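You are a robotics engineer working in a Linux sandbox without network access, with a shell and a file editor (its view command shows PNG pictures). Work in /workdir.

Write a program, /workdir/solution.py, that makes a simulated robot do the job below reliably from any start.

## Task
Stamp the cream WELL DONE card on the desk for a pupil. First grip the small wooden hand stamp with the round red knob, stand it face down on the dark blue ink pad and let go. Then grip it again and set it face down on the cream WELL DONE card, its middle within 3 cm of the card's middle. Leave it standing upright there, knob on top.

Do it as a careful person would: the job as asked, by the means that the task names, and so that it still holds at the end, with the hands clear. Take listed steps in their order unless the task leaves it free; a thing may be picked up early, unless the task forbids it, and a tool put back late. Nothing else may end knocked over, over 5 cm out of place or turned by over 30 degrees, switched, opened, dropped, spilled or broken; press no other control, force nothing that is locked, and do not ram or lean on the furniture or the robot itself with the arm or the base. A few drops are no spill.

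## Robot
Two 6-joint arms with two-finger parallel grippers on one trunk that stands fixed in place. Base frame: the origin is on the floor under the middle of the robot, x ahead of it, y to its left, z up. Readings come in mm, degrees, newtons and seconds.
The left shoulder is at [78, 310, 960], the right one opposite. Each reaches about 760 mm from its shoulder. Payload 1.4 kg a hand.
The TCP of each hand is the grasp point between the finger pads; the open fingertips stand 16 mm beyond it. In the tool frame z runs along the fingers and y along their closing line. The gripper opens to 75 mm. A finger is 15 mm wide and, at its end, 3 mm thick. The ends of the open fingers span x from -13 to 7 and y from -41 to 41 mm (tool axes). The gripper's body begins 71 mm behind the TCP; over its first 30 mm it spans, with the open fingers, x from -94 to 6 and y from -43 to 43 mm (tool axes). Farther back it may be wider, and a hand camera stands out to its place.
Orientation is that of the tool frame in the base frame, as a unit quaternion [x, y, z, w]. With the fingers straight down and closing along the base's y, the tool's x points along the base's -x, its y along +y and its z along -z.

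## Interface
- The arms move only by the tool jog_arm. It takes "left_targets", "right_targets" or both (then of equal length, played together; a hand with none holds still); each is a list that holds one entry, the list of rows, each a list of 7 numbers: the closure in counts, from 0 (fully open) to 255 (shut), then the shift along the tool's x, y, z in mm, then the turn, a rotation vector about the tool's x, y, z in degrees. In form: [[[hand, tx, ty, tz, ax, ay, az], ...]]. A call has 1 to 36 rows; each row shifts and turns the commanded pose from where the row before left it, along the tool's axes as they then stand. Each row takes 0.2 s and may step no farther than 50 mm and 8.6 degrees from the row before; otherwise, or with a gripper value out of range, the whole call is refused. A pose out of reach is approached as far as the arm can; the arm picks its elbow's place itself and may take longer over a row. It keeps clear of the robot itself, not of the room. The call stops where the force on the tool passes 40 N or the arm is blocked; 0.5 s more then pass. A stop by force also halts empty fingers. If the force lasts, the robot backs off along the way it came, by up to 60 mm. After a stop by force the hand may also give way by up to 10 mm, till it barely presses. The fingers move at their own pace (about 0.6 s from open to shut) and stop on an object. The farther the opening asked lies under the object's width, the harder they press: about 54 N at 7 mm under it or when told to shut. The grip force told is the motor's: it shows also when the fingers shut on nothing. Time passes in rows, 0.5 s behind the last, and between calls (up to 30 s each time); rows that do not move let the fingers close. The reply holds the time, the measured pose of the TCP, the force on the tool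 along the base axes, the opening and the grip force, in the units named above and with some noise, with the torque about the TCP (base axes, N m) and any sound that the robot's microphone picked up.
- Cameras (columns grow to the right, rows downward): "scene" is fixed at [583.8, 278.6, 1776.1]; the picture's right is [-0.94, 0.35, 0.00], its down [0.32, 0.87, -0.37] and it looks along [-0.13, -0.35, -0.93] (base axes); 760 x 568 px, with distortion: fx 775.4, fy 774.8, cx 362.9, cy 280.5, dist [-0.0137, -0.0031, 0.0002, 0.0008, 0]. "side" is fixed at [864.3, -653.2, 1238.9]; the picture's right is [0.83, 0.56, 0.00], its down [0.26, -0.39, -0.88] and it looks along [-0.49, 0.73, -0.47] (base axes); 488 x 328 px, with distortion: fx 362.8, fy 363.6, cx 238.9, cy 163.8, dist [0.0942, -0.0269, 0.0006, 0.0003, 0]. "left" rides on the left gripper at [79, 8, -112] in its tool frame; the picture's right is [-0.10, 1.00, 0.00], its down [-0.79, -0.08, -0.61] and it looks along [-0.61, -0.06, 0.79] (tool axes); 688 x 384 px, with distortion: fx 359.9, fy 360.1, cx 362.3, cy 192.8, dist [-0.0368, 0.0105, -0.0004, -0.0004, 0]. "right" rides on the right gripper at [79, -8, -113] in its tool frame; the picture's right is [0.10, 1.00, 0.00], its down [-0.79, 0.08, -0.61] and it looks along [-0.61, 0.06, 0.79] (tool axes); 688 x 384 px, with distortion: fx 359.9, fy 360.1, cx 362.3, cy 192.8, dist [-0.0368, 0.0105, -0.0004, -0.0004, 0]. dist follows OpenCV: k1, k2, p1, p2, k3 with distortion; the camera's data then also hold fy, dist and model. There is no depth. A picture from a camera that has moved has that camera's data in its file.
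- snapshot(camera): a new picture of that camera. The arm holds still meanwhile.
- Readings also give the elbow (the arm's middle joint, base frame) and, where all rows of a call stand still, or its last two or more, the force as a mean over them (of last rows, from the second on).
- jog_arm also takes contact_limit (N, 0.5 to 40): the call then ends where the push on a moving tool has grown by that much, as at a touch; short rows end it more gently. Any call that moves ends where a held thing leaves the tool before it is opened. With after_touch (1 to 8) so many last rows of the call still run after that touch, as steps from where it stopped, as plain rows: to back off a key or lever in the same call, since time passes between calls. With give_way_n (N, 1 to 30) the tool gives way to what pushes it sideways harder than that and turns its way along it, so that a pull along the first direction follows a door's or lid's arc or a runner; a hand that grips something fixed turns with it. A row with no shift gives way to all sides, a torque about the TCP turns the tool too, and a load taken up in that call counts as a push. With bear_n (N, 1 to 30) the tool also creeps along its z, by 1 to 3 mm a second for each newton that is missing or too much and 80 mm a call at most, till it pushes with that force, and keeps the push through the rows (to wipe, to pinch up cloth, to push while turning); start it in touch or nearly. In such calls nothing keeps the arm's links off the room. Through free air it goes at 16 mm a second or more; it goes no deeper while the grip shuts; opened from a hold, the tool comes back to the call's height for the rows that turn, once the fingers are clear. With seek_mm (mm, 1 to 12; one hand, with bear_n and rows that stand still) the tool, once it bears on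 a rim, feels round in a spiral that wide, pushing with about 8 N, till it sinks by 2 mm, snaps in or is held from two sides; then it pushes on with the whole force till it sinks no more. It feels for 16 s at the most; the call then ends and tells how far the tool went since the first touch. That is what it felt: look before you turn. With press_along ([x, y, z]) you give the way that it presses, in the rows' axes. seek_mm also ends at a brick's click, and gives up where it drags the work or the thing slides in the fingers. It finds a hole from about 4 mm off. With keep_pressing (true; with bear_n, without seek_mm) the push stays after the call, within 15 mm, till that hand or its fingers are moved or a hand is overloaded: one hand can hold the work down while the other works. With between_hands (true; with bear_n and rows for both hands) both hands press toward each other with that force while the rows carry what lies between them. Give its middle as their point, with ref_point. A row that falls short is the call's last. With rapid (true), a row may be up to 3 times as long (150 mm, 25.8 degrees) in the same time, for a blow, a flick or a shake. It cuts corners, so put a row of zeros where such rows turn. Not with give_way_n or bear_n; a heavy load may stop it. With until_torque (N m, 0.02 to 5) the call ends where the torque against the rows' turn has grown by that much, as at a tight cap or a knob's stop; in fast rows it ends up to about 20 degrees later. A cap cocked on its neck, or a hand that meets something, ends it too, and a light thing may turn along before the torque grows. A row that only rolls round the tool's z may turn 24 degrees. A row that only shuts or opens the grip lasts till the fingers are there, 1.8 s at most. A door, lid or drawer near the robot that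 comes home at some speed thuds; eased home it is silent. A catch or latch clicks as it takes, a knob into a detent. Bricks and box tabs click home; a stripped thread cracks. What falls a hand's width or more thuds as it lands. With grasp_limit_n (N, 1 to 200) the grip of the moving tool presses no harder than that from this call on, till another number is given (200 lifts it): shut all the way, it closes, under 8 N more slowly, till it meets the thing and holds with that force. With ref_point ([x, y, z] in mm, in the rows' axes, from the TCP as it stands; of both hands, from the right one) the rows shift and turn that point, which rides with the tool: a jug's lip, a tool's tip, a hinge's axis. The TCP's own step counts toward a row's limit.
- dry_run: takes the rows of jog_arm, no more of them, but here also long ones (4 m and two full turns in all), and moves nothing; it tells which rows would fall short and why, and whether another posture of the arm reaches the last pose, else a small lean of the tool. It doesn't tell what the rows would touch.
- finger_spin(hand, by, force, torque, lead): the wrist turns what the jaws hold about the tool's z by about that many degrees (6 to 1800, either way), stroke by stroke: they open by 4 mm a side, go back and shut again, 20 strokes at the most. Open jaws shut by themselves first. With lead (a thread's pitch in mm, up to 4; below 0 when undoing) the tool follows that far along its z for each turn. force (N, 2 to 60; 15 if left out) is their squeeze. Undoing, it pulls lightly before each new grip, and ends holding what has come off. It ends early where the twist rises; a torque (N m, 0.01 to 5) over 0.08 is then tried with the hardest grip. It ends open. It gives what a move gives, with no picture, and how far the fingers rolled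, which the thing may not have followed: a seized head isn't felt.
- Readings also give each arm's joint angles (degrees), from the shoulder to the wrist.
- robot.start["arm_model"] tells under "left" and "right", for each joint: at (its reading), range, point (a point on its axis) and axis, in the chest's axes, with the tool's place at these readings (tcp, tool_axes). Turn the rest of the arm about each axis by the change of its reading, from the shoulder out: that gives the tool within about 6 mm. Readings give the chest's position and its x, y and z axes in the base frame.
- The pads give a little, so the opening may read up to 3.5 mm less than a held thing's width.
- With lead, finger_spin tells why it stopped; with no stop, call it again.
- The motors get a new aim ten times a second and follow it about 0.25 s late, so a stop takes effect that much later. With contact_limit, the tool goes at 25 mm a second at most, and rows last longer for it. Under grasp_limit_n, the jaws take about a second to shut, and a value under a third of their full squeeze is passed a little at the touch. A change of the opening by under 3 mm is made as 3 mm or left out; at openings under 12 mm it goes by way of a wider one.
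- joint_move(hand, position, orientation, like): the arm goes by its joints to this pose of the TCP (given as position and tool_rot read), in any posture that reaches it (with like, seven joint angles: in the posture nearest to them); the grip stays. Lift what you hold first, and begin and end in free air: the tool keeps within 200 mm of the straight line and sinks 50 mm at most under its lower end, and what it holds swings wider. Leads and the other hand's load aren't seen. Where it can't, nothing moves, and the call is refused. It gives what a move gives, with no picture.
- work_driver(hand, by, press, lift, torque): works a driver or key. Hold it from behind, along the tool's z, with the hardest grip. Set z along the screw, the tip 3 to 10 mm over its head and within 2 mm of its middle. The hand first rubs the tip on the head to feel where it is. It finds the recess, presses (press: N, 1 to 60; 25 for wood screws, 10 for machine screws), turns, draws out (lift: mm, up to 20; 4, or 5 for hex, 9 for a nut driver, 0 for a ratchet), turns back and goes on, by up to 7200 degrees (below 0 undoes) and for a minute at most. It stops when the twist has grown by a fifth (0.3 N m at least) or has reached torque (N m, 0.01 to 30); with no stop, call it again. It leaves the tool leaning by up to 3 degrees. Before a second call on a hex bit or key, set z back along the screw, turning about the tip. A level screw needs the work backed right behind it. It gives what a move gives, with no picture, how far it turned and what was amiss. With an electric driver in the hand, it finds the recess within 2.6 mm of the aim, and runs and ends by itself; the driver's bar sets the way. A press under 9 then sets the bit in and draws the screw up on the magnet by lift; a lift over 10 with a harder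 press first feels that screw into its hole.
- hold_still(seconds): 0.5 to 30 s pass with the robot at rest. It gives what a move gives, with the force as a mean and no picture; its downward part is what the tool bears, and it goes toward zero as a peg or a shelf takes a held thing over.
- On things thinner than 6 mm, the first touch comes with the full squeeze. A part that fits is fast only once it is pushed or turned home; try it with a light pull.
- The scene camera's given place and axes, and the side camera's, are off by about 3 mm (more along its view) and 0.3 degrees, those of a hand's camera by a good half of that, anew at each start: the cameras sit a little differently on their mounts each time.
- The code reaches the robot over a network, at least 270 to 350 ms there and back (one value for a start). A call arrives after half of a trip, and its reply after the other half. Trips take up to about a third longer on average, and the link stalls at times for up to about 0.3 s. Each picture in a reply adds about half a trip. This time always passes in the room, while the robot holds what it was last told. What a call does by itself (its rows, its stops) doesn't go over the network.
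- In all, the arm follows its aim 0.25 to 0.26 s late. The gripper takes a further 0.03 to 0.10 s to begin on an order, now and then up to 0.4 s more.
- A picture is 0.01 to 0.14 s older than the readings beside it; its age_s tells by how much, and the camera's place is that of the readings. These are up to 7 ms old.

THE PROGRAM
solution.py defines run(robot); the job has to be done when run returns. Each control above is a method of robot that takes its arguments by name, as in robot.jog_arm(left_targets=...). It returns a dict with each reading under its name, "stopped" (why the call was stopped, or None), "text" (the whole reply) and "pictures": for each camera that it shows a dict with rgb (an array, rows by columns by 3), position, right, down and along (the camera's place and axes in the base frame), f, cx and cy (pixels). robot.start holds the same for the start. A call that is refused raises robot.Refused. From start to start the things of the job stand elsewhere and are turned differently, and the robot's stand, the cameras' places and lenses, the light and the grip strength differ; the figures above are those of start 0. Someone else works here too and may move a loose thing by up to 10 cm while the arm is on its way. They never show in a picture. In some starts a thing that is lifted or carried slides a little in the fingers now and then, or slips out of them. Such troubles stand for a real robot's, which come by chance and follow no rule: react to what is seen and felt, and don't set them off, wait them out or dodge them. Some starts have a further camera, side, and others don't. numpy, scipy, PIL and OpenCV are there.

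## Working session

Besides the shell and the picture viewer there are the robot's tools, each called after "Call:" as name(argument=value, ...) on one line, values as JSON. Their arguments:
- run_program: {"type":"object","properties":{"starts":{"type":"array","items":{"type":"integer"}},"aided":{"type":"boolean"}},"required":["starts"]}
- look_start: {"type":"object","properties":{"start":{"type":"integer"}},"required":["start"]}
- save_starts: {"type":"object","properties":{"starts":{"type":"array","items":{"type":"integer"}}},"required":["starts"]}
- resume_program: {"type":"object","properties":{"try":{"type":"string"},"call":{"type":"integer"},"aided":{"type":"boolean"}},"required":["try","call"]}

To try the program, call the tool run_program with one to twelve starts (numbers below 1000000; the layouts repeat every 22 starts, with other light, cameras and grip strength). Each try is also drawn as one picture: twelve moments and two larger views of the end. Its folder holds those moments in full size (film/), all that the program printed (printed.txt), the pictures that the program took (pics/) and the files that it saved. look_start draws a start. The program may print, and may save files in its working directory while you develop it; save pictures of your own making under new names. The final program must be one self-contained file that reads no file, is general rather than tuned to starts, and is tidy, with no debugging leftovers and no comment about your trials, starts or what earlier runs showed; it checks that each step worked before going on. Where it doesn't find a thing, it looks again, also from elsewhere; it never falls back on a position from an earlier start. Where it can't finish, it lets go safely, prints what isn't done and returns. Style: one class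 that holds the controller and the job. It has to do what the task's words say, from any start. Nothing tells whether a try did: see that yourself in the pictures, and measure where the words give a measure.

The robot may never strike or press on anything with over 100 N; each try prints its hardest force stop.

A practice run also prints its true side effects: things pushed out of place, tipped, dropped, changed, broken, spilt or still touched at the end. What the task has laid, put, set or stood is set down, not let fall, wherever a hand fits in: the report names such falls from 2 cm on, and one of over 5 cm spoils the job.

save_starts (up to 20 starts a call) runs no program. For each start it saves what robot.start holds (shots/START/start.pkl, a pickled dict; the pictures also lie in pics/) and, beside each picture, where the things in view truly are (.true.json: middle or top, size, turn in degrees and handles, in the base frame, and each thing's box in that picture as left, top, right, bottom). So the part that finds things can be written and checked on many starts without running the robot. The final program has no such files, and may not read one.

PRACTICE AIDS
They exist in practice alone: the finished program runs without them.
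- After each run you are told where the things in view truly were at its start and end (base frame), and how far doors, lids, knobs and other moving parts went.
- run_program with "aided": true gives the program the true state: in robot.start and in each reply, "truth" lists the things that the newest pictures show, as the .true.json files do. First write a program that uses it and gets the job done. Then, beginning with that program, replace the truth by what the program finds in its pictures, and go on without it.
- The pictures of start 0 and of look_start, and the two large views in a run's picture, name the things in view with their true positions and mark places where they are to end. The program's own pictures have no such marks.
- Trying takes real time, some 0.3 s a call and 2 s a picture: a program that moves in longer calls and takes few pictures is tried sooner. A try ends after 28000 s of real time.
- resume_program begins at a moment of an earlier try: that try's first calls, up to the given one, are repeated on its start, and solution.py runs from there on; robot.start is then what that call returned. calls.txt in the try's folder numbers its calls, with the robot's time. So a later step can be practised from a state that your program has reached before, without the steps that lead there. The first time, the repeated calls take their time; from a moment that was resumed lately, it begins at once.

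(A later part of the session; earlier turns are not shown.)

View /workdir/runs/019_start1103/film.png

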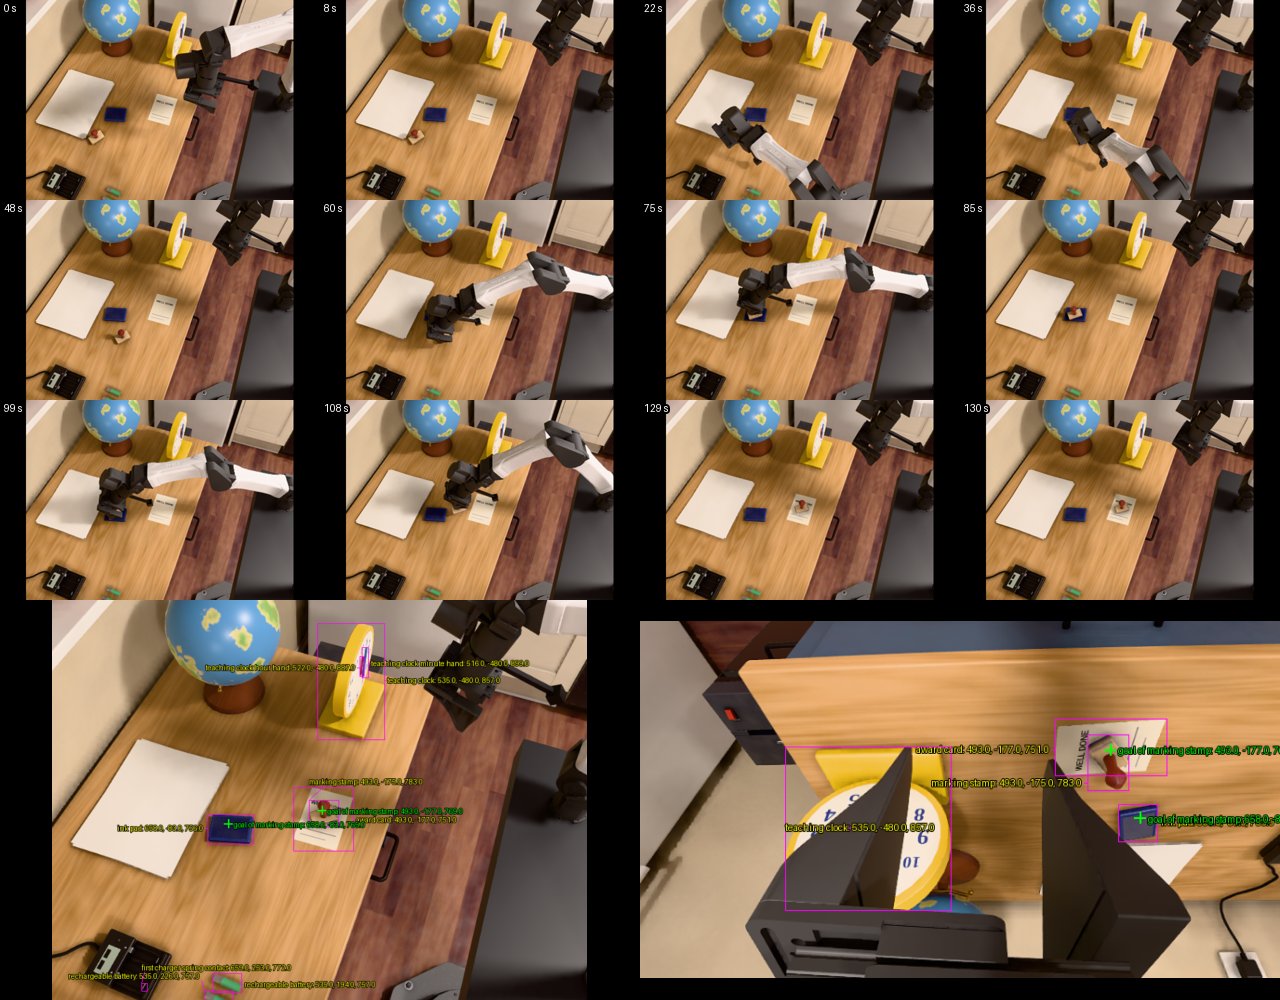

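Call:
run_program(starts=[1101,1102,1104,1106,1107,1110,1111,1114,1115,1120,1121])

```text
start 1101: the program ran to its end; ended at 97 s after 54 calls; force stops 0; side effects: none; picture: runs/020_start1101/film.png
truly, at the start (base frame, mm): marking stamp middle [563.0, 144.0, 782.0], turned -4.0 degrees; ink pad middle [514.0, -134.0, 756.0], turned 21.0 degrees; award card middle [498.0, -2.0, 751.0], turned -83.0 degrees; specimen slide middle [365.0, 490.0, 751.0], turned -87.0 degrees; specimen slide middle [415.0, 490.0, 751.0], turned -86.0 degrees; specimen slide middle [465.0, 490.0, 751.0], turned -87.0 degrees; recipe card in a pouch middle [380.0, 660.0, 751.0], turned -90.0 degrees; rechargeable battery middle [485.0, 340.0, 757.0], turned -2.0 degrees; teaching clock minute hand middle [466.0, -430.0, 899.0], turned to -0.0 degrees (shut 0.0, open 360.0); teaching clock hour hand middle [472.0, -430.0, 887.0], turned to 0.0 degrees (shut 0.0, open 360.0); rechargeable battery middle [485.0, 308.0, 757.0], turned -5.0 degrees; rechargeable battery middle [485.0, 276.0, 757.0], turned -3.0 degrees; teaching clock middle [485.0, -430.0, 857.0], turned -90.0 degrees; recipe card in a pouch middle [485.0, 660.0, 751.0], turned -90.0 degrees; microscope lamp switch middle [580.0, 435.0, 784.0], turned to 0.0 degrees (shut 0.0, open 24.0); rechargeable battery middle [485.0, 244.0, 757.0], turned -2.0 degrees
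truly, at the end (base frame, mm): marking stamp middle [505.0, -2.0, 783.0], turned -16.0 degrees; ink pad middle [515.0, -135.0, 756.0], turned 21.0 degrees; award card middle [501.0, 0.0, 751.0], turned -83.0 degrees; teaching clock minute hand middle [466.0, -430.0, 899.0], turned to -0.0 degrees (shut 0.0, open 360.0); teaching clock hour hand middle [472.0, -430.0, 887.0], turned to 0.0 degrees (shut 0.0, open 360.0); teaching clock middle [485.0, -430.0, 857.0], turned -90.0 degrees; rechargeable battery middle [485.0, 340.0, 757.0], turned -2.0 degrees; rechargeable battery middle [485.0, 308.0, 757.0], turned -5.0 degrees; rechargeable battery middle [485.0, 276.0, 757.0], turned -3.0 degrees; rechargeable battery middle [485.0, 244.0, 757.0], turned -2.0 degrees; first charger spring contact middle [609.0, 303.0, 772.0], slid to -0.0 (shut 0.0, open 5.0); second charger spring contact middle [609.0, 257.0, 772.0], slid to -0.0 (shut 0.0, open 5.0); microscope stage middle [639.0, 480.0, 824.0], slid to -0.0 (shut 0.0, open 10.0); microscope middle [655.0, 480.0, 902.0], turned -90.0 degrees; battery charger middle [655.0, 280.0, 764.0], turned -90.0 degrees
truly, parts that move: teaching clock minute hand turns from 0 (shut) to 360 (open) degrees: -0 at the start, -0 to -0 on the way, -0 at the end; teaching clock hour hand turns from 0 (shut) to 360 (open) degrees: 0 at the start, 0 to 0 on the way, 0 at the end; microscope lamp switch turns from 0 (shut) to 24 (open) degrees: 0 at the start, 0 to 0 on the way, 0 at the end; first charger spring contact slides from 0 (shut) to 5 (open) mm: -0 at the start, -0 to -0 on the way, -0 at the end; second charger spring contact slides from 0 (shut) to 5 (open) mm: -0 at the start, -0 to -0 on the way, -0 at the end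; microscope stage slides from 0 (shut) to 10 (open) mm: -0 at the start, -0 to -0 on the way, -0 at the end; rock drawer slides from 0 (shut) to 336 (open) mm: 0 at the start, 0 to 0 on the way, 0 at the end; globe ball turns from 0 (shut) to 360 (open) degrees: 0 at the start, 0 to 0 on the way, 0 at the end
Done: the stamp was inked and stands upright on the card.

start 1102: the program ran to its end; ended at 97 s after 57 calls; force stops 0; side effects: none; picture: runs/020_start1102/film.png
truly, at the start (base frame, mm): marking stamp middle [601.0, 35.0, 782.0], turned 172.0 degrees; ink pad middle [560.0, -161.0, 756.0], turned -178.0 degrees; award card middle [570.0, -65.0, 751.0], turned -90.0 degrees; specimen slide middle [415.0, 440.0, 751.0], turned -87.0 degrees; specimen slide middle [465.0, 440.0, 751.0], turned -86.0 degrees; recipe card in a pouch middle [430.0, 610.0, 751.0], turned -90.0 degrees; specimen slide middle [515.0, 440.0, 751.0], turned -87.0 degrees; rechargeable battery middle [535.0, 290.0, 757.0], turned -2.0 degrees; recipe card in a pouch middle [535.0, 610.0, 751.0], turned -90.0 degrees; rechargeable battery middle [535.0, 258.0, 757.0], turned -5.0 degrees; teaching clock minute hand middle [516.0, -480.0, 899.0], turned to -0.0 degrees (shut 0.0, open 360.0); teaching clock hour hand middle [522.0, -480.0, 887.0], turned to 0.0 degrees (shut 0.0, open 360.0); rechargeable battery middle [535.0, 226.0, 757.0], turned -3.0 degrees; microscope lamp switch middle [630.0, 385.0, 784.0], turned to 0.0 degrees (shut 0.0, open 24.0); rock drawer middle [549.0, -180.0, 645.0], slid to 0.0 (shut 0.0, open 336.0); rechargeable battery middle [535.0, 194.0, 757.0], turned -2.0 degrees
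truly, at the end (base frame, mm): marking stamp middle [570.0, -68.0, 783.0], turned 164.0 degrees; ink pad middle [561.0, -161.0, 756.0], turned -178.0 degrees; award card middle [572.0, -64.0, 751.0], turned -90.0 degrees; specimen slide middle [415.0, 440.0, 751.0], turned -87.0 degrees; specimen slide middle [465.0, 440.0, 751.0], turned -86.0 degrees; teaching clock middle [535.0, -480.0, 857.0], turned -90.0 degrees; rechargeable battery middle [535.0, 290.0, 757.0], turned -2.0 degrees; specimen slide middle [515.0, 440.0, 751.0], turned -87.0 degrees; rechargeable battery middle [535.0, 258.0, 757.0], turned -5.0 degrees; rechargeable battery middle [535.0, 226.0, 757.0], turned -3.0 degrees; rechargeable battery middle [535.0, 194.0, 757.0], turned -2.0 degrees; recipe card in a pouch middle [430.0, 610.0, 751.0], turned -90.0 degrees; microscope lamp switch middle [630.0, 385.0, 784.0], turned to 0.0 degrees (shut 0.0, open 24.0); first charger spring contact middle [659.0, 253.0, 772.0], slid to -0.0 (shut 0.0, open 5.0); recipe card in a pouch middle [535.0, 610.0, 751.0], turned -90.0 degrees; microscope stage middle [689.0, 430.0, 824.0], slid to -0.0 (shut 0.0, open 10.0)
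truly, parts that move: teaching clock minute hand turns from 0 (shut) to 360 (open) degrees: -0 at the start, -0 to -0 on the way, -0 at the end; teaching clock hour hand turns from 0 (shut) to 360 (open) degrees: 0 at the start, 0 to 0 on the way, 0 at the end; microscope lamp switch turns from 0 (shut) to 24 (open) degrees: 0 at the start, 0 to 0 on the way, 0 at the end; rock drawer slides from 0 (shut) to 336 (open) mm: 0 at the start, 0 to 0 on the way, 0 at the end; first charger spring contact slides from 0 (shut) to 5 (open) mm: -0 at the start, -0 to -0 on the way, -0 at the end; second charger spring contact slides from 0 (shut) to 5 (open) mm: -0 at the start, -0 to -0 on the way, -0 at the end; globe ball turns from 0 (shut) to 360 (open) degrees: 0 at the start, 0 to 0 on the way, 0 at the end; microscope stage slides from 0 (shut) to 10 (open) mm: -0 at the start, -0 to -0 on the way, -0 at the end
Done: the stamp was inked and stands upright on the card.

start 1104: the program ran to its end; ended at 90 s after 51 calls; force stops 0; side effects: none; picture: runs/020_start1104/film.png
truly, at the start (base frame, mm): marking stamp middle [549.0, 77.0, 782.0], turned 7.0 degrees; ink pad middle [557.0, -208.0, 756.0], turned -33.0 degrees; award card middle [432.0, -23.0, 751.0], turned -27.0 degrees; teaching clock minute hand middle [516.0, -430.0, 899.0], turned to -0.0 degrees (shut 0.0, open 360.0); teaching clock middle [535.0, -430.0, 857.0], turned -90.0 degrees; rechargeable battery middle [535.0, 244.0, 757.0], turned -2.0 degrees; rechargeable battery middle [535.0, 276.0, 757.0], turned -3.0 degrees; rechargeable battery middle [535.0, 308.0, 757.0], turned -5.0 degrees; rechargeable battery middle [535.0, 340.0, 757.0], turned -2.0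 degrees; rock drawer middle [549.0, -130.0, 645.0], slid to 0.0 (shut 0.0, open 336.0); second charger spring contact middle [659.0, 257.0, 772.0], slid to -0.0 (shut 0.0, open 5.0)
truly, at the end (base frame, mm): marking stamp middle [438.0, -23.0, 783.0], turned 6.0 degrees; ink pad middle [558.0, -208.0, 756.0], turned -33.0 degrees; award card middle [435.0, -21.0, 751.0], turned -27.0 degrees; teaching clock minute hand middle [516.0, -430.0, 899.0], turned to -0.0 degrees (shut 0.0, open 360.0); teaching clock hour hand middle [522.0, -430.0, 887.0], turned to 0.0 degrees (shut 0.0, open 360.0); teaching clock middle [535.0, -430.0, 857.0], turned -90.0 degrees; specimen slide middle [415.0, 490.0, 751.0], turned -87.0 degrees; specimen slide middle [465.0, 490.0, 751.0], turned -86.0 degrees; rechargeable battery middle [535.0, 340.0, 757.0], turned -2.0 degrees; rechargeable battery middle [535.0, 308.0, 757.0], turned -5.0 degrees; rechargeable battery middle [535.0, 276.0, 757.0], turned -3.0 degrees; rechargeable battery middle [535.0, 244.0, 757.0], turned -2.0 degrees; specimen slide middle [515.0, 490.0, 751.0], turned -87.0 degrees; microscope lamp switch middle [630.0, 435.0, 784.0], turned to 0.0 degrees (shut 0.0, open 24.0); recipe card in a pouch middle [430.0, 660.0, 751.0], turned -90.0 degrees; first charger spring contact middle [659.0, 303.0, 772.0], slid to -0.0 (shut 0.0, open 5.0)
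truly, parts that move: teaching clock minute hand turns from 0 (shut) to 360 (open) degrees: -0 at the start, -0 to -0 on the way, -0 at the end; rock drawer slides from 0 (shut) to 336 (open) mm: 0 at the start, 0 to 0 on the way, 0 at the end; second charger spring contact slides from 0 (shut) to 5 (open) mm: -0 at the start, -0 to -0 on the way, -0 at the end; microscope lamp switch turns from 0 (shut) to 24 (open) degrees: 0 at the start, 0 to 0 on the way, 0 at the end; first charger spring contact slides from 0 (shut) to 5 (open) mm: -0 at the start, -0 to -0 on the way, -0 at the end; globe ball turns from 0 (shut) to 360 (open) degrees: 0 at the start, 0 to 0 on the way, 0 at the end; teaching clock hour hand turns from 0 (shut) to 360 (open) degrees: 0 at the start, 0 to 0 on the way, 0 at the end
Done: the stamp was inked and stands upright on the card.

start 1106: the program ran to its end; ended at 97 s after 56 calls; force stops 0; side effects: none; picture: runs/020_start1106/film.png
truly, at the start (base frame, mm): marking stamp middle [552.0, 111.0, 782.0], turned -150.0 degrees; ink pad middle [447.0, -161.0, 756.0], turned -14.0 degrees; award card middle [394.0, -22.0, 751.0], turned -66.0 degrees; specimen slide middle [365.0, 490.0, 751.0], turned -87.0 degrees; specimen slide middle [415.0, 490.0, 751.0], turned -86.0 degrees; specimen slide middle [465.0, 490.0, 751.0], turned -87.0 degrees; recipe card in a pouch middle [380.0, 660.0, 751.0], turned -90.0 degrees; rechargeable battery middle [485.0, 340.0, 757.0], turned -2.0 degrees; rechargeable battery middle [485.0, 308.0, 757.0], turned -5.0 degrees; rechargeable battery middle [485.0, 276.0, 757.0], turned -3.0 degrees; teaching clock minute hand middle [466.0, -430.0, 899.0], turned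 to -0.0 degrees (shut 0.0, open 360.0); microscope lamp switch middle [580.0, 435.0, 784.0], turned to 0.0 degrees (shut 0.0, open 24.0); teaching clock hour hand middle [472.0, -430.0, 887.0], turned to 0.0 degrees (shut 0.0, open 360.0); rechargeable battery middle [485.0, 244.0, 757.0], turned -2.0 degrees; recipe card in a pouch middle [485.0, 660.0, 751.0], turned -90.0 degrees; rock drawer middle [499.0, -130.0, 645.0], slid to 0.0 (shut 0.0, open 336.0)
truly, at the end (base frame, mm): marking stamp middle [398.0, -18.0, 783.0], turned -159.0 degrees; ink pad middle [447.0, -161.0, 756.0], turned -13.0 degrees; award card middle [399.0, -19.0, 751.0], turned -66.0 degrees; teaching clock minute hand middle [466.0, -430.0, 899.0], turned to -0.0 degrees (shut 0.0, open 360.0); teaching clock hour hand middle [472.0, -430.0, 887.0], turned to 0.0 degrees (shut 0.0, open 360.0); teaching clock middle [485.0, -430.0, 857.0], turned -90.0 degrees; specimen slide middle [365.0, 490.0, 751.0], turned -87.0 degrees; rechargeable battery middle [485.0, 340.0, 757.0], turned -2.0 degrees; rechargeable battery middle [485.0, 308.0, 757.0], turned -5.0 degrees; rechargeable battery middle [485.0, 276.0, 757.0], turned -3.0 degrees; specimen slide middle [415.0, 490.0, 751.0], turned -86.0 degrees; rechargeable battery middle [485.0, 244.0, 757.0], turned -2.0 degrees; specimen slide middle [465.0, 490.0, 751.0], turned -87.0 degrees; microscope lamp switch middle [580.0, 435.0, 784.0], turned to 0.0 degrees (shut 0.0, open 24.0); second charger spring contact middle [609.0, 257.0, 772.0], slid to -0.0 (shut 0.0, open 5.0); recipe card in a pouch middle [380.0, 660.0, 751.0], turned -90.0 degrees
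truly, parts that move: teaching clock minute hand turns from 0 (shut) to 360 (open) degrees: -0 at the start, -0 to -0 on the way, -0 at the end; microscope lamp switch turns from 0 (shut) to 24 (open) degrees: 0 at the start, 0 to 0 on the way, 0 at the end; teaching clock hour hand turns from 0 (shut) to 360 (open) degrees: 0 at the start, 0 to 0 on the way, 0 at the end; rock drawer slides from 0 (shut) to 336 (open) mm: 0 at the start, 0 to 0 on the way, 0 at the end; first charger spring contact slides from 0 (shut) to 5 (open) mm: -0 at the start, -0 to -0 on the way, -0 at the end; second charger spring contact slides from 0 (shut) to 5 (open) mm: -0 at the start, -0 to -0 on the way, -0 at the end; globe ball turns from 0 (shut) to 360 (open) degrees: 0 at the start, 0 to 0 on the way, 0 at the end
Done: the stamp was inked and stands upright on the card.

start 1107: the program ran to its end; ended at 91 s after 52 calls; force stops 0; side effects: none; picture: runs/020_start1107/film.png
truly, at the start (base frame, mm): marking stamp middle [467.0, 108.0, 782.0], turned -73.0 degrees; ink pad middle [612.0, -99.0, 756.0], turned 168.0 degrees; award card middle [470.0, -60.0, 751.0], turned 141.0 degrees; specimen slide middle [365.0, 540.0, 751.0], turned -87.0 degrees; teaching clock minute hand middle [466.0, -380.0, 899.0], turned to -0.0 degrees (shut 0.0, open 360.0); teaching clock hour hand middle [472.0, -380.0, 887.0], turned to 0.0 degrees (shut 0.0, open 360.0); specimen slide middle [415.0, 540.0, 751.0], turned -86.0 degrees; teaching clock middle [485.0, -380.0, 857.0], turned -90.0 degrees; specimen slide middle [465.0, 540.0, 751.0], turned -87.0 degrees; rechargeable battery middle [485.0, 390.0, 757.0], turned -2.0 degrees; rechargeable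 battery middle [485.0, 358.0, 757.0], turned -5.0 degrees; rechargeable battery middle [485.0, 326.0, 757.0], turned -3.0 degrees; rechargeable battery middle [485.0, 294.0, 757.0], turned -2.0 degrees; rock drawer middle [499.0, -80.0, 645.0], slid to 0.0 (shut 0.0, open 336.0); recipe card in a pouch middle [380.0, 710.0, 751.0], turned -90.0 degrees; microscope lamp switch middle [580.0, 485.0, 784.0], turned to 0.0 degrees (shut 0.0, open 24.0)
truly, at the end (base frame, mm): marking stamp middle [473.0, -62.0, 783.0], turned -87.0 degrees; ink pad middle [612.0, -99.0, 756.0], turned 168.0 degrees; award card middle [474.0, -57.0, 751.0], turned 141.0 degrees; teaching clock minute hand middle [466.0, -380.0, 899.0], turned to -0.0 degrees (shut 0.0, open 360.0); teaching clock hour hand middle [472.0, -380.0, 887.0], turned to 0.0 degrees (shut 0.0, open 360.0); teaching clock middle [485.0, -380.0, 857.0], turned -90.0 degrees; rechargeable battery middle [485.0, 326.0, 757.0], turned -3.0 degrees; rechargeable battery middle [485.0, 358.0, 757.0], turned -5.0 degrees; rechargeable battery middle [485.0, 294.0, 757.0], turned -2.0 degrees; rechargeable battery middle [485.0, 390.0, 757.0], turned -2.0 degrees; specimen slide middle [365.0, 540.0, 751.0], turned -87.0 degrees; specimen slide middle [415.0, 540.0, 751.0], turned -86.0 degrees; specimen slide middle [465.0, 540.0, 751.0], turned -87.0 degrees; second charger spring contact middle [609.0, 307.0, 772.0], slid to -0.0 (shut 0.0, open 5.0); first charger spring contact middle [609.0, 353.0, 772.0], slid to -0.0 (shut 0.0, open 5.0); microscope lamp switch middle [580.0, 485.0, 784.0], turned to 0.0 degrees (shut 0.0, open 24.0)
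truly, parts that move: teaching clock minute hand turns from 0 (shut) to 360 (open) degrees: -0 at the start, -0 to -0 on the way, -0 at the end; teaching clock hour hand turns from 0 (shut) to 360 (open) degrees: 0 at the start, 0 to 0 on the way, 0 at the end; rock drawer slides from 0 (shut) to 336 (open) mm: 0 at the start, 0 to 0 on the way, 0 at the end; microscope lamp switch turns from 0 (shut) to 24 (open) degrees: 0 at the start, 0 to 0 on the way, 0 at the end; microscope stage slides from 0 (shut) to 10 (open) mm: -0 at the start, -0 to -0 on the way, -0 at the end; second charger spring contact slides from 0 (shut) to 5 (open) mm: -0 at the start, -0 to -0 on the way, -0 at the end; first charger spring contact slides from 0 (shut) to 5 (open) mm: -0 at the start, -0 to -0 on the way, -0 at the end; globe ball turns from 0 (shut) to 360 (open) degrees: 0 at the start, 0 to 0 on the way, 0 at the end
Done: the stamp was inked and stands upright on the card.

start 1110: the program ran to its end; ended at 90 s after 53 calls; force stops 0; side effects: none; picture: runs/020_start1110/film.png
truly, at the start (base frame, mm): marking stamp middle [553.0, 21.0, 782.0], turned 174.0 degrees; ink pad middle [618.0, -163.0, 756.0], turned 82.0 degrees; award card middle [406.0, -82.0, 751.0], turned -32.0 degrees; specimen slide middle [365.0, 440.0, 751.0], turned -87.0 degrees; specimen slide middle [415.0, 440.0, 751.0], turned -86.0 degrees; specimen slide middle [465.0, 440.0, 751.0], turned -87.0 degrees; recipe card in a pouch middle [380.0, 610.0, 751.0], turned -90.0 degrees; teaching clock minute hand middle [466.0, -480.0, 899.0], turned to -0.0 degrees (shut 0.0, open 360.0); teaching clock hour hand middle [472.0, -480.0, 887.0], turned to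 0.0 degrees (shut 0.0, open 360.0); rechargeable battery middle [485.0, 290.0, 757.0], turned -2.0 degrees; rechargeable battery middle [485.0, 258.0, 757.0], turned -5.0 degrees; teaching clock middle [485.0, -480.0, 857.0], turned -90.0 degrees; recipe card in a pouch middle [485.0, 610.0, 751.0], turned -90.0 degrees; microscope lamp switch middle [580.0, 385.0, 784.0], turned to 0.0 degrees (shut 0.0, open 24.0); rechargeable battery middle [485.0, 226.0, 757.0], turned -3.0 degrees; rock drawer middle [499.0, -180.0, 645.0], slid to 0.0 (shut 0.0, open 336.0)
truly, at the end (base frame, mm): marking stamp middle [407.0, -84.0, 783.0], turned 172.0 degrees; ink pad middle [618.0, -163.0, 756.0], turned 82.0 degrees; award card middle [407.0, -82.0, 751.0], turned -32.0 degrees; teaching clock minute hand middle [466.0, -480.0, 899.0], turned to -0.0 degrees (shut 0.0, open 360.0); teaching clock hour hand middle [472.0, -480.0, 887.0], turned to 0.0 degrees (shut 0.0, open 360.0); specimen slide middle [365.0, 440.0, 751.0], turned -87.0 degrees; specimen slide middle [415.0, 440.0, 751.0], turned -86.0 degrees; teaching clock middle [485.0, -480.0, 857.0], turned -90.0 degrees; rechargeable battery middle [485.0, 290.0, 757.0], turned -2.0 degrees; rechargeable battery middle [485.0, 258.0, 757.0], turned -5.0 degrees; specimen slide middle [465.0, 440.0, 751.0], turned -87.0 degrees; rechargeable battery middle [485.0, 226.0, 757.0], turned -3.0 degrees; rechargeable battery middle [485.0, 194.0, 757.0], turned -2.0 degrees; microscope lamp switch middle [580.0, 385.0, 784.0], turned to 0.0 degrees (shut 0.0, open 24.0); recipe card in a pouch middle [380.0, 610.0, 751.0], turned -90.0 degrees; first charger spring contact middle [609.0, 253.0, 772.0], slid to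 -0.0 (shut 0.0, open 5.0)
truly, parts that move: teaching clock minute hand turns from 0 (shut) to 360 (open) degrees: -0 at the start, -0 to -0 on the way, -0 at the end; teaching clock hour hand turns from 0 (shut) to 360 (open) degrees: 0 at the start, 0 to 0 on the way, 0 at the end; microscope lamp switch turns from 0 (shut) to 24 (open) degrees: 0 at the start, 0 to 0 on the way, 0 at the end; rock drawer slides from 0 (shut) to 336 (open) mm: 0 at the start, 0 to 0 on the way, 0 at the end; first charger spring contact slides from 0 (shut) to 5 (open) mm: -0 at the start, -0 to -0 on the way, -0 at the end; second charger spring contact slides from 0 (shut) to 5 (open) mm: -0 at the start, -0 to -0 on the way, -0 at the end; globe ball turns from 0 (shut) to 360 (open) degrees: 0 at the start, 0 to 0 on the way, 0 at the end
Done: the stamp was inked and stands upright on the card.

start 1111: the program ran to its end; ended at 94 s after 51 calls; force stops 0; side effects: none; picture: runs/020_start1111/film.png
truly, at the start (base frame, mm): marking stamp middle [487.0, 112.0, 782.0], turned -88.0 degrees; ink pad middle [571.0, -195.0, 756.0], turned 77.0 degrees; award card middle [448.0, -38.0, 751.0], turned -53.0 degrees; teaching clock minute hand middle [516.0, -430.0, 899.0], turned to -0.0 degrees (shut 0.0, open 360.0); specimen slide middle [415.0, 490.0, 751.0], turned -87.0 degrees; teaching clock hour hand middle [522.0, -430.0, 887.0], turned to 0.0 degrees (shut 0.0, open 360.0); specimen slide middle [465.0, 490.0, 751.0], turned -86.0 degrees; teaching clock middle [535.0, -430.0, 857.0], turned -90.0 degrees; specimen slide middle [515.0, 490.0, 751.0], turned -87.0 degrees; recipe card in a pouch middle [430.0, 660.0, 751.0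], turned -90.0 degrees; rechargeable battery middle [535.0, 340.0, 757.0], turned -2.0 degrees; rock drawer middle [549.0, -130.0, 645.0], slid to 0.0 (shut 0.0, open 336.0); rechargeable battery middle [535.0, 276.0, 757.0], turned -3.0 degrees; rechargeable battery middle [535.0, 244.0, 757.0], turned -2.0 degrees; microscope lamp switch middle [630.0, 435.0, 784.0], turned to 0.0 degrees (shut 0.0, open 24.0); recipe card in a pouch middle [535.0, 660.0, 751.0], turned -90.0 degrees
truly, at the end (base frame, mm): marking stamp middle [452.0, -42.0, 783.0], turned -98.0 degrees; ink pad middle [572.0, -195.0, 756.0], turned 76.0 degrees; award card middle [449.0, -37.0, 751.0], turned -53.0 degrees; teaching clock minute hand middle [516.0, -430.0, 899.0], turned to -0.0 degrees (shut 0.0, open 360.0); teaching clock hour hand middle [522.0, -430.0, 887.0], turned to 0.0 degrees (shut 0.0, open 360.0); teaching clock middle [535.0, -430.0, 857.0], turned -90.0 degrees; specimen slide middle [415.0, 490.0, 751.0], turned -87.0 degrees; specimen slide middle [465.0, 490.0, 751.0], turned -86.0 degrees; rechargeable battery middle [535.0, 340.0, 757.0], turned -2.0 degrees; rechargeable battery middle [535.0, 276.0, 757.0], turned -3.0 degrees; rechargeable battery middle [535.0, 244.0, 757.0], turned -2.0 degrees; specimen slide middle [515.0, 490.0, 751.0], turned -87.0 degrees; microscope lamp switch middle [630.0, 435.0, 784.0], turned to 0.0 degrees (shut 0.0, open 24.0); recipe card in a pouch middle [430.0, 660.0, 751.0], turned -90.0 degrees; first charger spring contact middle [659.0, 303.0, 772.0], slid to -0.0 (shut 0.0, open 5.0); second charger spring contact middle [659.0, 257.0, 772.0], slid to -0.0 (shut 0.0, open 5.0)
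truly, parts that move: teaching clock minute hand turns from 0 (shut) to 360 (open) degrees: -0 at the start, -0 to -0 on the way, -0 at the end; teaching clock hour hand turns from 0 (shut) to 360 (open) degrees: 0 at the start, 0 to 0 on the way, 0 at the end; rock drawer slides from 0 (shut) to 336 (open) mm: 0 at the start, 0 to 0 on the way, 0 at the end; microscope lamp switch turns from 0 (shut) to 24 (open) degrees: 0 at the start, 0 to 0 on the way, 0 at the end; first charger spring contact slides from 0 (shut) to 5 (open) mm: -0 at the start, -0 to -0 on the way, -0 at the end; second charger spring contact slides from 0 (shut) to 5 (open) mm: -0 at the start, -0 to -0 on the way, -0 at the end; globe ball turns from 0 (shut) to 360 (open) degrees: 0 at the start, 0 to 0 on the way, 0 at the end
Done: the stamp was inked and stands upright on the card.

start 1114: the program ran to its end; ended at 89 s after 50 calls; force stops 0; side effects: none; picture: runs/020_start1114/film.png
truly, at the start (base frame, mm): marking stamp middle [515.0, 167.0, 782.0], turned -118.0 degrees; ink pad middle [500.0, -72.0, 756.0], turned 25.0 degrees; award card middle [633.0, -2.0, 751.0], turned -2.0 degrees; rechargeable battery middle [535.0, 294.0, 757.0], turned -2.0 degrees; rechargeable battery middle [535.0, 326.0, 757.0], turned -3.0 degrees; teaching clock minute hand middle [516.0, -380.0, 899.0], turned to -0.0 degrees (shut 0.0, open 360.0); teaching clock hour hand middle [522.0, -380.0, 887.0], turned to 0.0 degrees (shut 0.0, open 360.0); rechargeable battery middle [535.0, 358.0, 757.0], turned -5.0 degrees; rechargeable battery middle [535.0, 390.0, 757.0], turned -2.0 degrees; teaching clock middle [535.0, -380.0, 857.0], turned -90.0 degrees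; rock drawer middle [549.0, -80.0, 645.0], slid to 0.0 (shut 0.0, open 336.0)
truly, at the end (base frame, mm): marking stamp middle [632.0, -1.0, 783.0], turned -158.0 degrees; ink pad middle [500.0, -72.0, 756.0], turned 25.0 degrees; award card middle [635.0, -1.0, 751.0], turned -2.0 degrees; teaching clock minute hand middle [516.0, -380.0, 899.0], turned to -0.0 degrees (shut 0.0, open 360.0); teaching clock hour hand middle [522.0, -380.0, 887.0], turned to 0.0 degrees (shut 0.0, open 360.0); teaching clock middle [535.0, -380.0, 857.0], turned -90.0 degrees; rechargeable battery middle [535.0, 326.0, 757.0], turned -3.0 degrees; rechargeable battery middle [535.0, 358.0, 757.0], turned -5.0 degrees; specimen slide middle [415.0, 540.0, 751.0], turned -87.0 degrees; rechargeable battery middle [535.0, 294.0, 757.0], turned -2.0 degrees; rechargeable battery middle [535.0, 390.0, 757.0], turned -2.0 degrees; specimen slide middle [465.0, 540.0, 751.0], turned -86.0 degrees; specimen slide middle [515.0, 540.0, 751.0], turned -87.0 degrees; microscope lamp switch middle [630.0, 485.0, 784.0], turned to 0.0 degrees (shut 0.0, open 24.0); second charger spring contact middle [659.0, 307.0, 772.0], slid to -0.0 (shut 0.0, open 5.0); first charger spring contact middle [659.0, 353.0, 772.0], slid to -0.0 (shut 0.0, open 5.0)
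truly, parts that move: teaching clock minute hand turns from 0 (shut) to 360 (open) degrees: -0 at the start, -0 to -0 on the way, -0 at the end; teaching clock hour hand turns from 0 (shut) to 360 (open) degrees: 0 at the start, 0 to 0 on the way, 0 at the end; rock drawer slides from 0 (shut) to 336 (open) mm: 0 at the start, 0 to 0 on the way, 0 at the end; microscope lamp switch turns from 0 (shut) to 24 (open) degrees: 0 at the start, 0 to 0 on the way, 0 at the end; first charger spring contact slides from 0 (shut) to 5 (open) mm: -0 at the start, -0 to -0 on the way, -0 at the end; second charger spring contact slides from 0 (shut) to 5 (open) mm: -0 at the start, -0 to -0 on the way, -0 at the end; globe ball turns from 0 (shut) to 360 (open) degrees: 0 at the start, 0 to 0 on the way, 0 at the end
Done: the stamp was inked and stands upright on the card.

start 1115: the program ran to its end; ended at 129 s after 72 calls; force stops 0; side effects: none; picture: runs/020_start1115/film.png
truly, at the start (base frame, mm): marking stamp middle [676.0, 99.0, 782.0], turned -118.0 degrees; ink pad middle [604.0, -176.0, 756.0], turned 103.0 degrees; award card middle [503.0, -19.0, 751.0], turned 72.0 degrees; rechargeable battery middle [535.0, 244.0, 757.0], turned -2.0 degrees; rechargeable battery middle [535.0, 276.0, 757.0], turned -3.0 degrees; rechargeable battery middle [535.0, 308.0, 757.0], turned -5.0 degrees; teaching clock minute hand middle [516.0, -430.0, 899.0], turned to -0.0 degrees (shut 0.0, open 360.0); teaching clock hour hand middle [522.0, -430.0, 887.0], turned to 0.0 degrees (shut 0.0, open 360.0); rechargeable battery middle [535.0, 340.0, 757.0], turned -2.0 degrees; teaching clock middle [535.0, -430.0, 857.0], turned -90.0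 degrees; rock drawer middle [549.0, -130.0, 645.0], slid to 0.0 (shut 0.0, open 336.0); second charger spring contact middle [659.0, 257.0, 772.0], slid to -0.0 (shut 0.0, open 5.0); specimen slide middle [415.0, 490.0, 751.0], turned -87.0 degrees; first charger spring contact middle [659.0, 303.0, 772.0], slid to -0.0 (shut 0.0, open 5.0); specimen slide middle [465.0, 490.0, 751.0], turned -86.0 degrees
truly, at the end (base frame, mm): marking stamp middle [504.0, -25.0, 783.0], turned -133.0 degrees; ink pad middle [605.0, -176.0, 756.0], turned 103.0 degrees; award card middle [504.0, -18.0, 751.0], turned 72.0 degrees; teaching clock minute hand middle [516.0, -430.0, 899.0], turned to -0.0 degrees (shut 0.0, open 360.0); teaching clock hour hand middle [522.0, -430.0, 887.0], turned to 0.0 degrees (shut 0.0, open 360.0); teaching clock middle [535.0, -430.0, 857.0], turned -90.0 degrees; specimen slide middle [465.0, 490.0, 751.0], turned -86.0 degrees; rechargeable battery middle [535.0, 340.0, 757.0], turned -2.0 degrees; rechargeable battery middle [535.0, 308.0, 757.0], turned -5.0 degrees; rechargeable battery middle [535.0, 276.0, 757.0], turned -3.0 degrees; rechargeable battery middle [535.0, 244.0, 757.0], turned -2.0 degrees; specimen slide middle [515.0, 490.0, 751.0], turned -87.0 degrees; microscope lamp switch middle [630.0, 435.0, 784.0], turned to 0.0 degrees (shut 0.0, open 24.0); first charger spring contact middle [659.0, 303.0, 772.0], slid to -0.0 (shut 0.0, open 5.0); second charger spring contact middle [659.0, 257.0, 772.0], slid to -0.0 (shut 0.0, open 5.0)
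truly, parts that move: teaching clock minute hand turns from 0 (shut) to 360 (open) degrees: -0 at the start, -0 to -0 on the way, -0 at the end; teaching clock hour hand turns from 0 (shut) to 360 (open) degrees: 0 at the start, 0 to 0 on the way, 0 at the end; rock drawer slides from 0 (shut) to 336 (open) mm: 0 at the start, 0 to 0 on the way, 0 at the end; second charger spring contact slides from 0 (shut) to 5 (open) mm: -0 at the start, -0 to -0 on the way, -0 at the end; first charger spring contact slides from 0 (shut) to 5 (open) mm: -0 at the start, -0 to -0 on the way, -0 at the end; microscope lamp switch turns from 0 (shut) to 24 (open) degrees: 0 at the start, 0 to 0 on the way, 0 at the end; globe ball turns from 0 (shut) to 360 (open) degrees: 0 at the start, 0 to 0 on the way, 0 at the end
Done: the stamp was inked and stands upright on the card.

start 1120: the program ran to its end; ended at 92 s after 51 calls; force stops 0; side effects: none; picture: runs/020_start1120/film.png
truly, at the start (base frame, mm): marking stamp middle [485.0, 215.0, 782.0], turned 178.0 degrees; ink pad middle [589.0, -27.0, 756.0], turned -114.0 degrees; award card middle [405.0, -11.0, 751.0], turned 122.0 degrees; specimen slide middle [365.0, 540.0, 751.0], turned -87.0 degrees; teaching clock minute hand middle [466.0, -380.0, 899.0], turned to -0.0 degrees (shut 0.0, open 360.0); teaching clock hour hand middle [472.0, -380.0, 887.0], turned to 0.0 degrees (shut 0.0, open 360.0); specimen slide middle [415.0, 540.0, 751.0], turned -86.0 degrees; teaching clock middle [485.0, -380.0, 857.0], turned -90.0 degrees; specimen slide middle [465.0, 540.0, 751.0], turned -87.0 degrees; rechargeable battery middle [485.0, 390.0, 757.0], turned -2.0 degrees; recipe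 card in a pouch middle [380.0, 710.0, 751.0], turned -90.0 degrees; rechargeable battery middle [485.0, 358.0, 757.0], turned -5.0 degrees; rock drawer middle [499.0, -80.0, 645.0], slid to 0.0 (shut 0.0, open 336.0); rechargeable battery middle [485.0, 326.0, 757.0], turned -3.0 degrees; rechargeable battery middle [485.0, 294.0, 757.0], turned -2.0 degrees; microscope lamp switch middle [580.0, 485.0, 784.0], turned to 0.0 degrees (shut 0.0, open 24.0)
truly, at the end (base frame, mm): marking stamp middle [406.0, -10.0, 783.0], turned 170.0 degrees; ink pad middle [590.0, -28.0, 756.0], turned -114.0 degrees; award card middle [408.0, -8.0, 751.0], turned 122.0 degrees; teaching clock minute hand middle [466.0, -380.0, 899.0], turned to -0.0 degrees (shut 0.0, open 360.0); teaching clock hour hand middle [472.0, -380.0, 887.0], turned to 0.0 degrees (shut 0.0, open 360.0); teaching clock middle [485.0, -380.0, 857.0], turned -90.0 degrees; rechargeable battery middle [485.0, 326.0, 757.0], turned -3.0 degrees; rechargeable battery middle [485.0, 358.0, 757.0], turned -5.0 degrees; rechargeable battery middle [485.0, 294.0, 757.0], turned -2.0 degrees; rechargeable battery middle [485.0, 390.0, 757.0], turned -2.0 degrees; specimen slide middle [415.0, 540.0, 751.0], turned -86.0 degrees; specimen slide middle [465.0, 540.0, 751.0], turned -87.0 degrees; microscope lamp switch middle [580.0, 485.0, 784.0], turned to 0.0 degrees (shut 0.0, open 24.0); first charger spring contact middle [609.0, 353.0, 772.0], slid to -0.0 (shut 0.0, open 5.0); second charger spring contact middle [609.0, 307.0, 772.0], slid to -0.0 (shut 0.0, open 5.0); microscope stage middle [639.0, 530.0, 824.0], slid to -0.0 (shut 0.0, open 10.0)
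truly, parts that move: teaching clock minute hand turns from 0 (shut) to 360 (open) degrees: -0 at the start, -0 to -0 on the way, -0 at the end; teaching clock hour hand turns from 0 (shut) to 360 (open) degrees: 0 at the start, 0 to 0 on the way, 0 at the end; rock drawer slides from 0 (shut) to 336 (open) mm: 0 at the start, 0 to 0 on the way, 0 at the end; microscope lamp switch turns from 0 (shut) to 24 (open) degrees: 0 at the start, 0 to 0 on the way, 0 at the end; first charger spring contact slides from 0 (shut) to 5 (open) mm: -0 at the start, -0 to -0 on the way, -0 at the end; second charger spring contact slides from 0 (shut) to 5 (open) mm: -0 at the start, -0 to -0 on the way, -0 at the end; globe ball turns from 0 (shut) to 360 (open) degrees: 0 at the start, 0 to 0 on the way, 0 at the end; microscope stage slides from 0 (shut) to 10 (open) mm: -0 at the start, -0 to -0 on the way, -0 at the end
Done: the stamp was inked and stands upright on the card.

start 1121: the program ran to its end; ended at 98 s after 55 calls; force stops 0; side effects: none; picture: runs/020_start1121/film.png
truly, at the start (base frame, mm): marking stamp middle [545.0, 220.0, 782.0], turned 27.0 degrees; ink pad middle [469.0, -144.0, 756.0], turned -63.0 degrees; award card middle [452.0, 0.0, 751.0], turned -153.0 degrees; specimen slide middle [365.0, 540.0, 751.0], turned -87.0 degrees; teaching clock minute hand middle [466.0, -380.0, 899.0], turned to -0.0 degrees (shut 0.0, open 360.0); specimen slide middle [415.0, 540.0, 751.0], turned -86.0 degrees; teaching clock hour hand middle [472.0, -380.0, 887.0], turned to 0.0 degrees (shut 0.0, open 360.0); specimen slide middle [465.0, 540.0, 751.0], turned -87.0 degrees; teaching clock middle [485.0, -380.0, 857.0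], turned -90.0 degrees; rechargeable battery middle [485.0, 390.0, 757.0], turned -2.0 degrees; rechargeable battery middle [485.0, 358.0, 757.0], turned -5.0 degrees; rechargeable battery middle [485.0, 326.0, 757.0], turned -3.0 degrees; recipe card in a pouch middle [380.0, 710.0, 751.0], turned -90.0 degrees; rechargeable battery middle [485.0, 294.0, 757.0], turned -2.0 degrees; microscope lamp switch middle [580.0, 485.0, 784.0], turned to 0.0 degrees (shut 0.0, open 24.0); rock drawer middle [499.0, -80.0, 645.0], slid to 0.0 (shut 0.0, open 336.0)
truly, at the end (base frame, mm): marking stamp middle [451.0, 3.0, 783.0], turned 5.0 degrees; ink pad middle [469.0, -144.0, 756.0], turned -63.0 degrees; award card middle [453.0, 1.0, 751.0], turned -153.0 degrees; teaching clock minute hand middle [466.0, -380.0, 899.0], turned to -0.0 degrees (shut 0.0, open 360.0); teaching clock hour hand middle [472.0, -380.0, 887.0], turned to 0.0 degrees (shut 0.0, open 360.0); teaching clock middle [485.0, -380.0, 857.0], turned -90.0 degrees; rechargeable battery middle [485.0, 326.0, 757.0], turned -3.0 degrees; rechargeable battery middle [485.0, 358.0, 757.0], turned -5.0 degrees; rechargeable battery middle [485.0, 294.0, 757.0], turned -2.0 degrees; rechargeable battery middle [485.0, 390.0, 757.0], turned -2.0 degrees; second charger spring contact middle [609.0, 307.0, 772.0], slid to -0.0 (shut 0.0, open 5.0); first charger spring contact middle [609.0, 353.0, 772.0], slid to -0.0 (shut 0.0, open 5.0); microscope lamp switch middle [580.0, 485.0, 784.0], turned to 0.0 degrees (shut 0.0, open 24.0); microscope stage middle [639.0, 530.0, 824.0], slid to -0.0 (shut 0.0, open 10.0); battery charger middle [655.0, 330.0, 764.0], turned -90.0 degrees
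truly, parts that move: teaching clock minute hand turns from 0 (shut) to 360 (open) degrees: -0 at the start, -0 to -0 on the way, -0 at the end; teaching clock hour hand turns from 0 (shut) to 360 (open) degrees: 0 at the start, 0 to 0 on the way, 0 at the end; microscope lamp switch turns from 0 (shut) to 24 (open) degrees: 0 at the start, 0 to 0 on the way, 0 at the end; rock drawer slides from 0 (shut) to 336 (open) mm: 0 at the start, 0 to 0 on the way, 0 at the end; second charger spring contact slides from 0 (shut) to 5 (open) mm: -0 at the start, -0 to -0 on the way, -0 at the end; first charger spring contact slides from 0 (shut) to 5 (open) mm: -0 at the start, -0 to -0 on the way, -0 at the end; microscope stage slides from 0 (shut) to 10 (open) mm: -0 at the start, -0 to -0 on the way, -0 at the end; globe ball turns from 0 (shut) to 360 (open) degrees: 0 at the start, 0 to 0 on the way, 0 at the end
Done: the stamp was inked and stands upright on the card.
```

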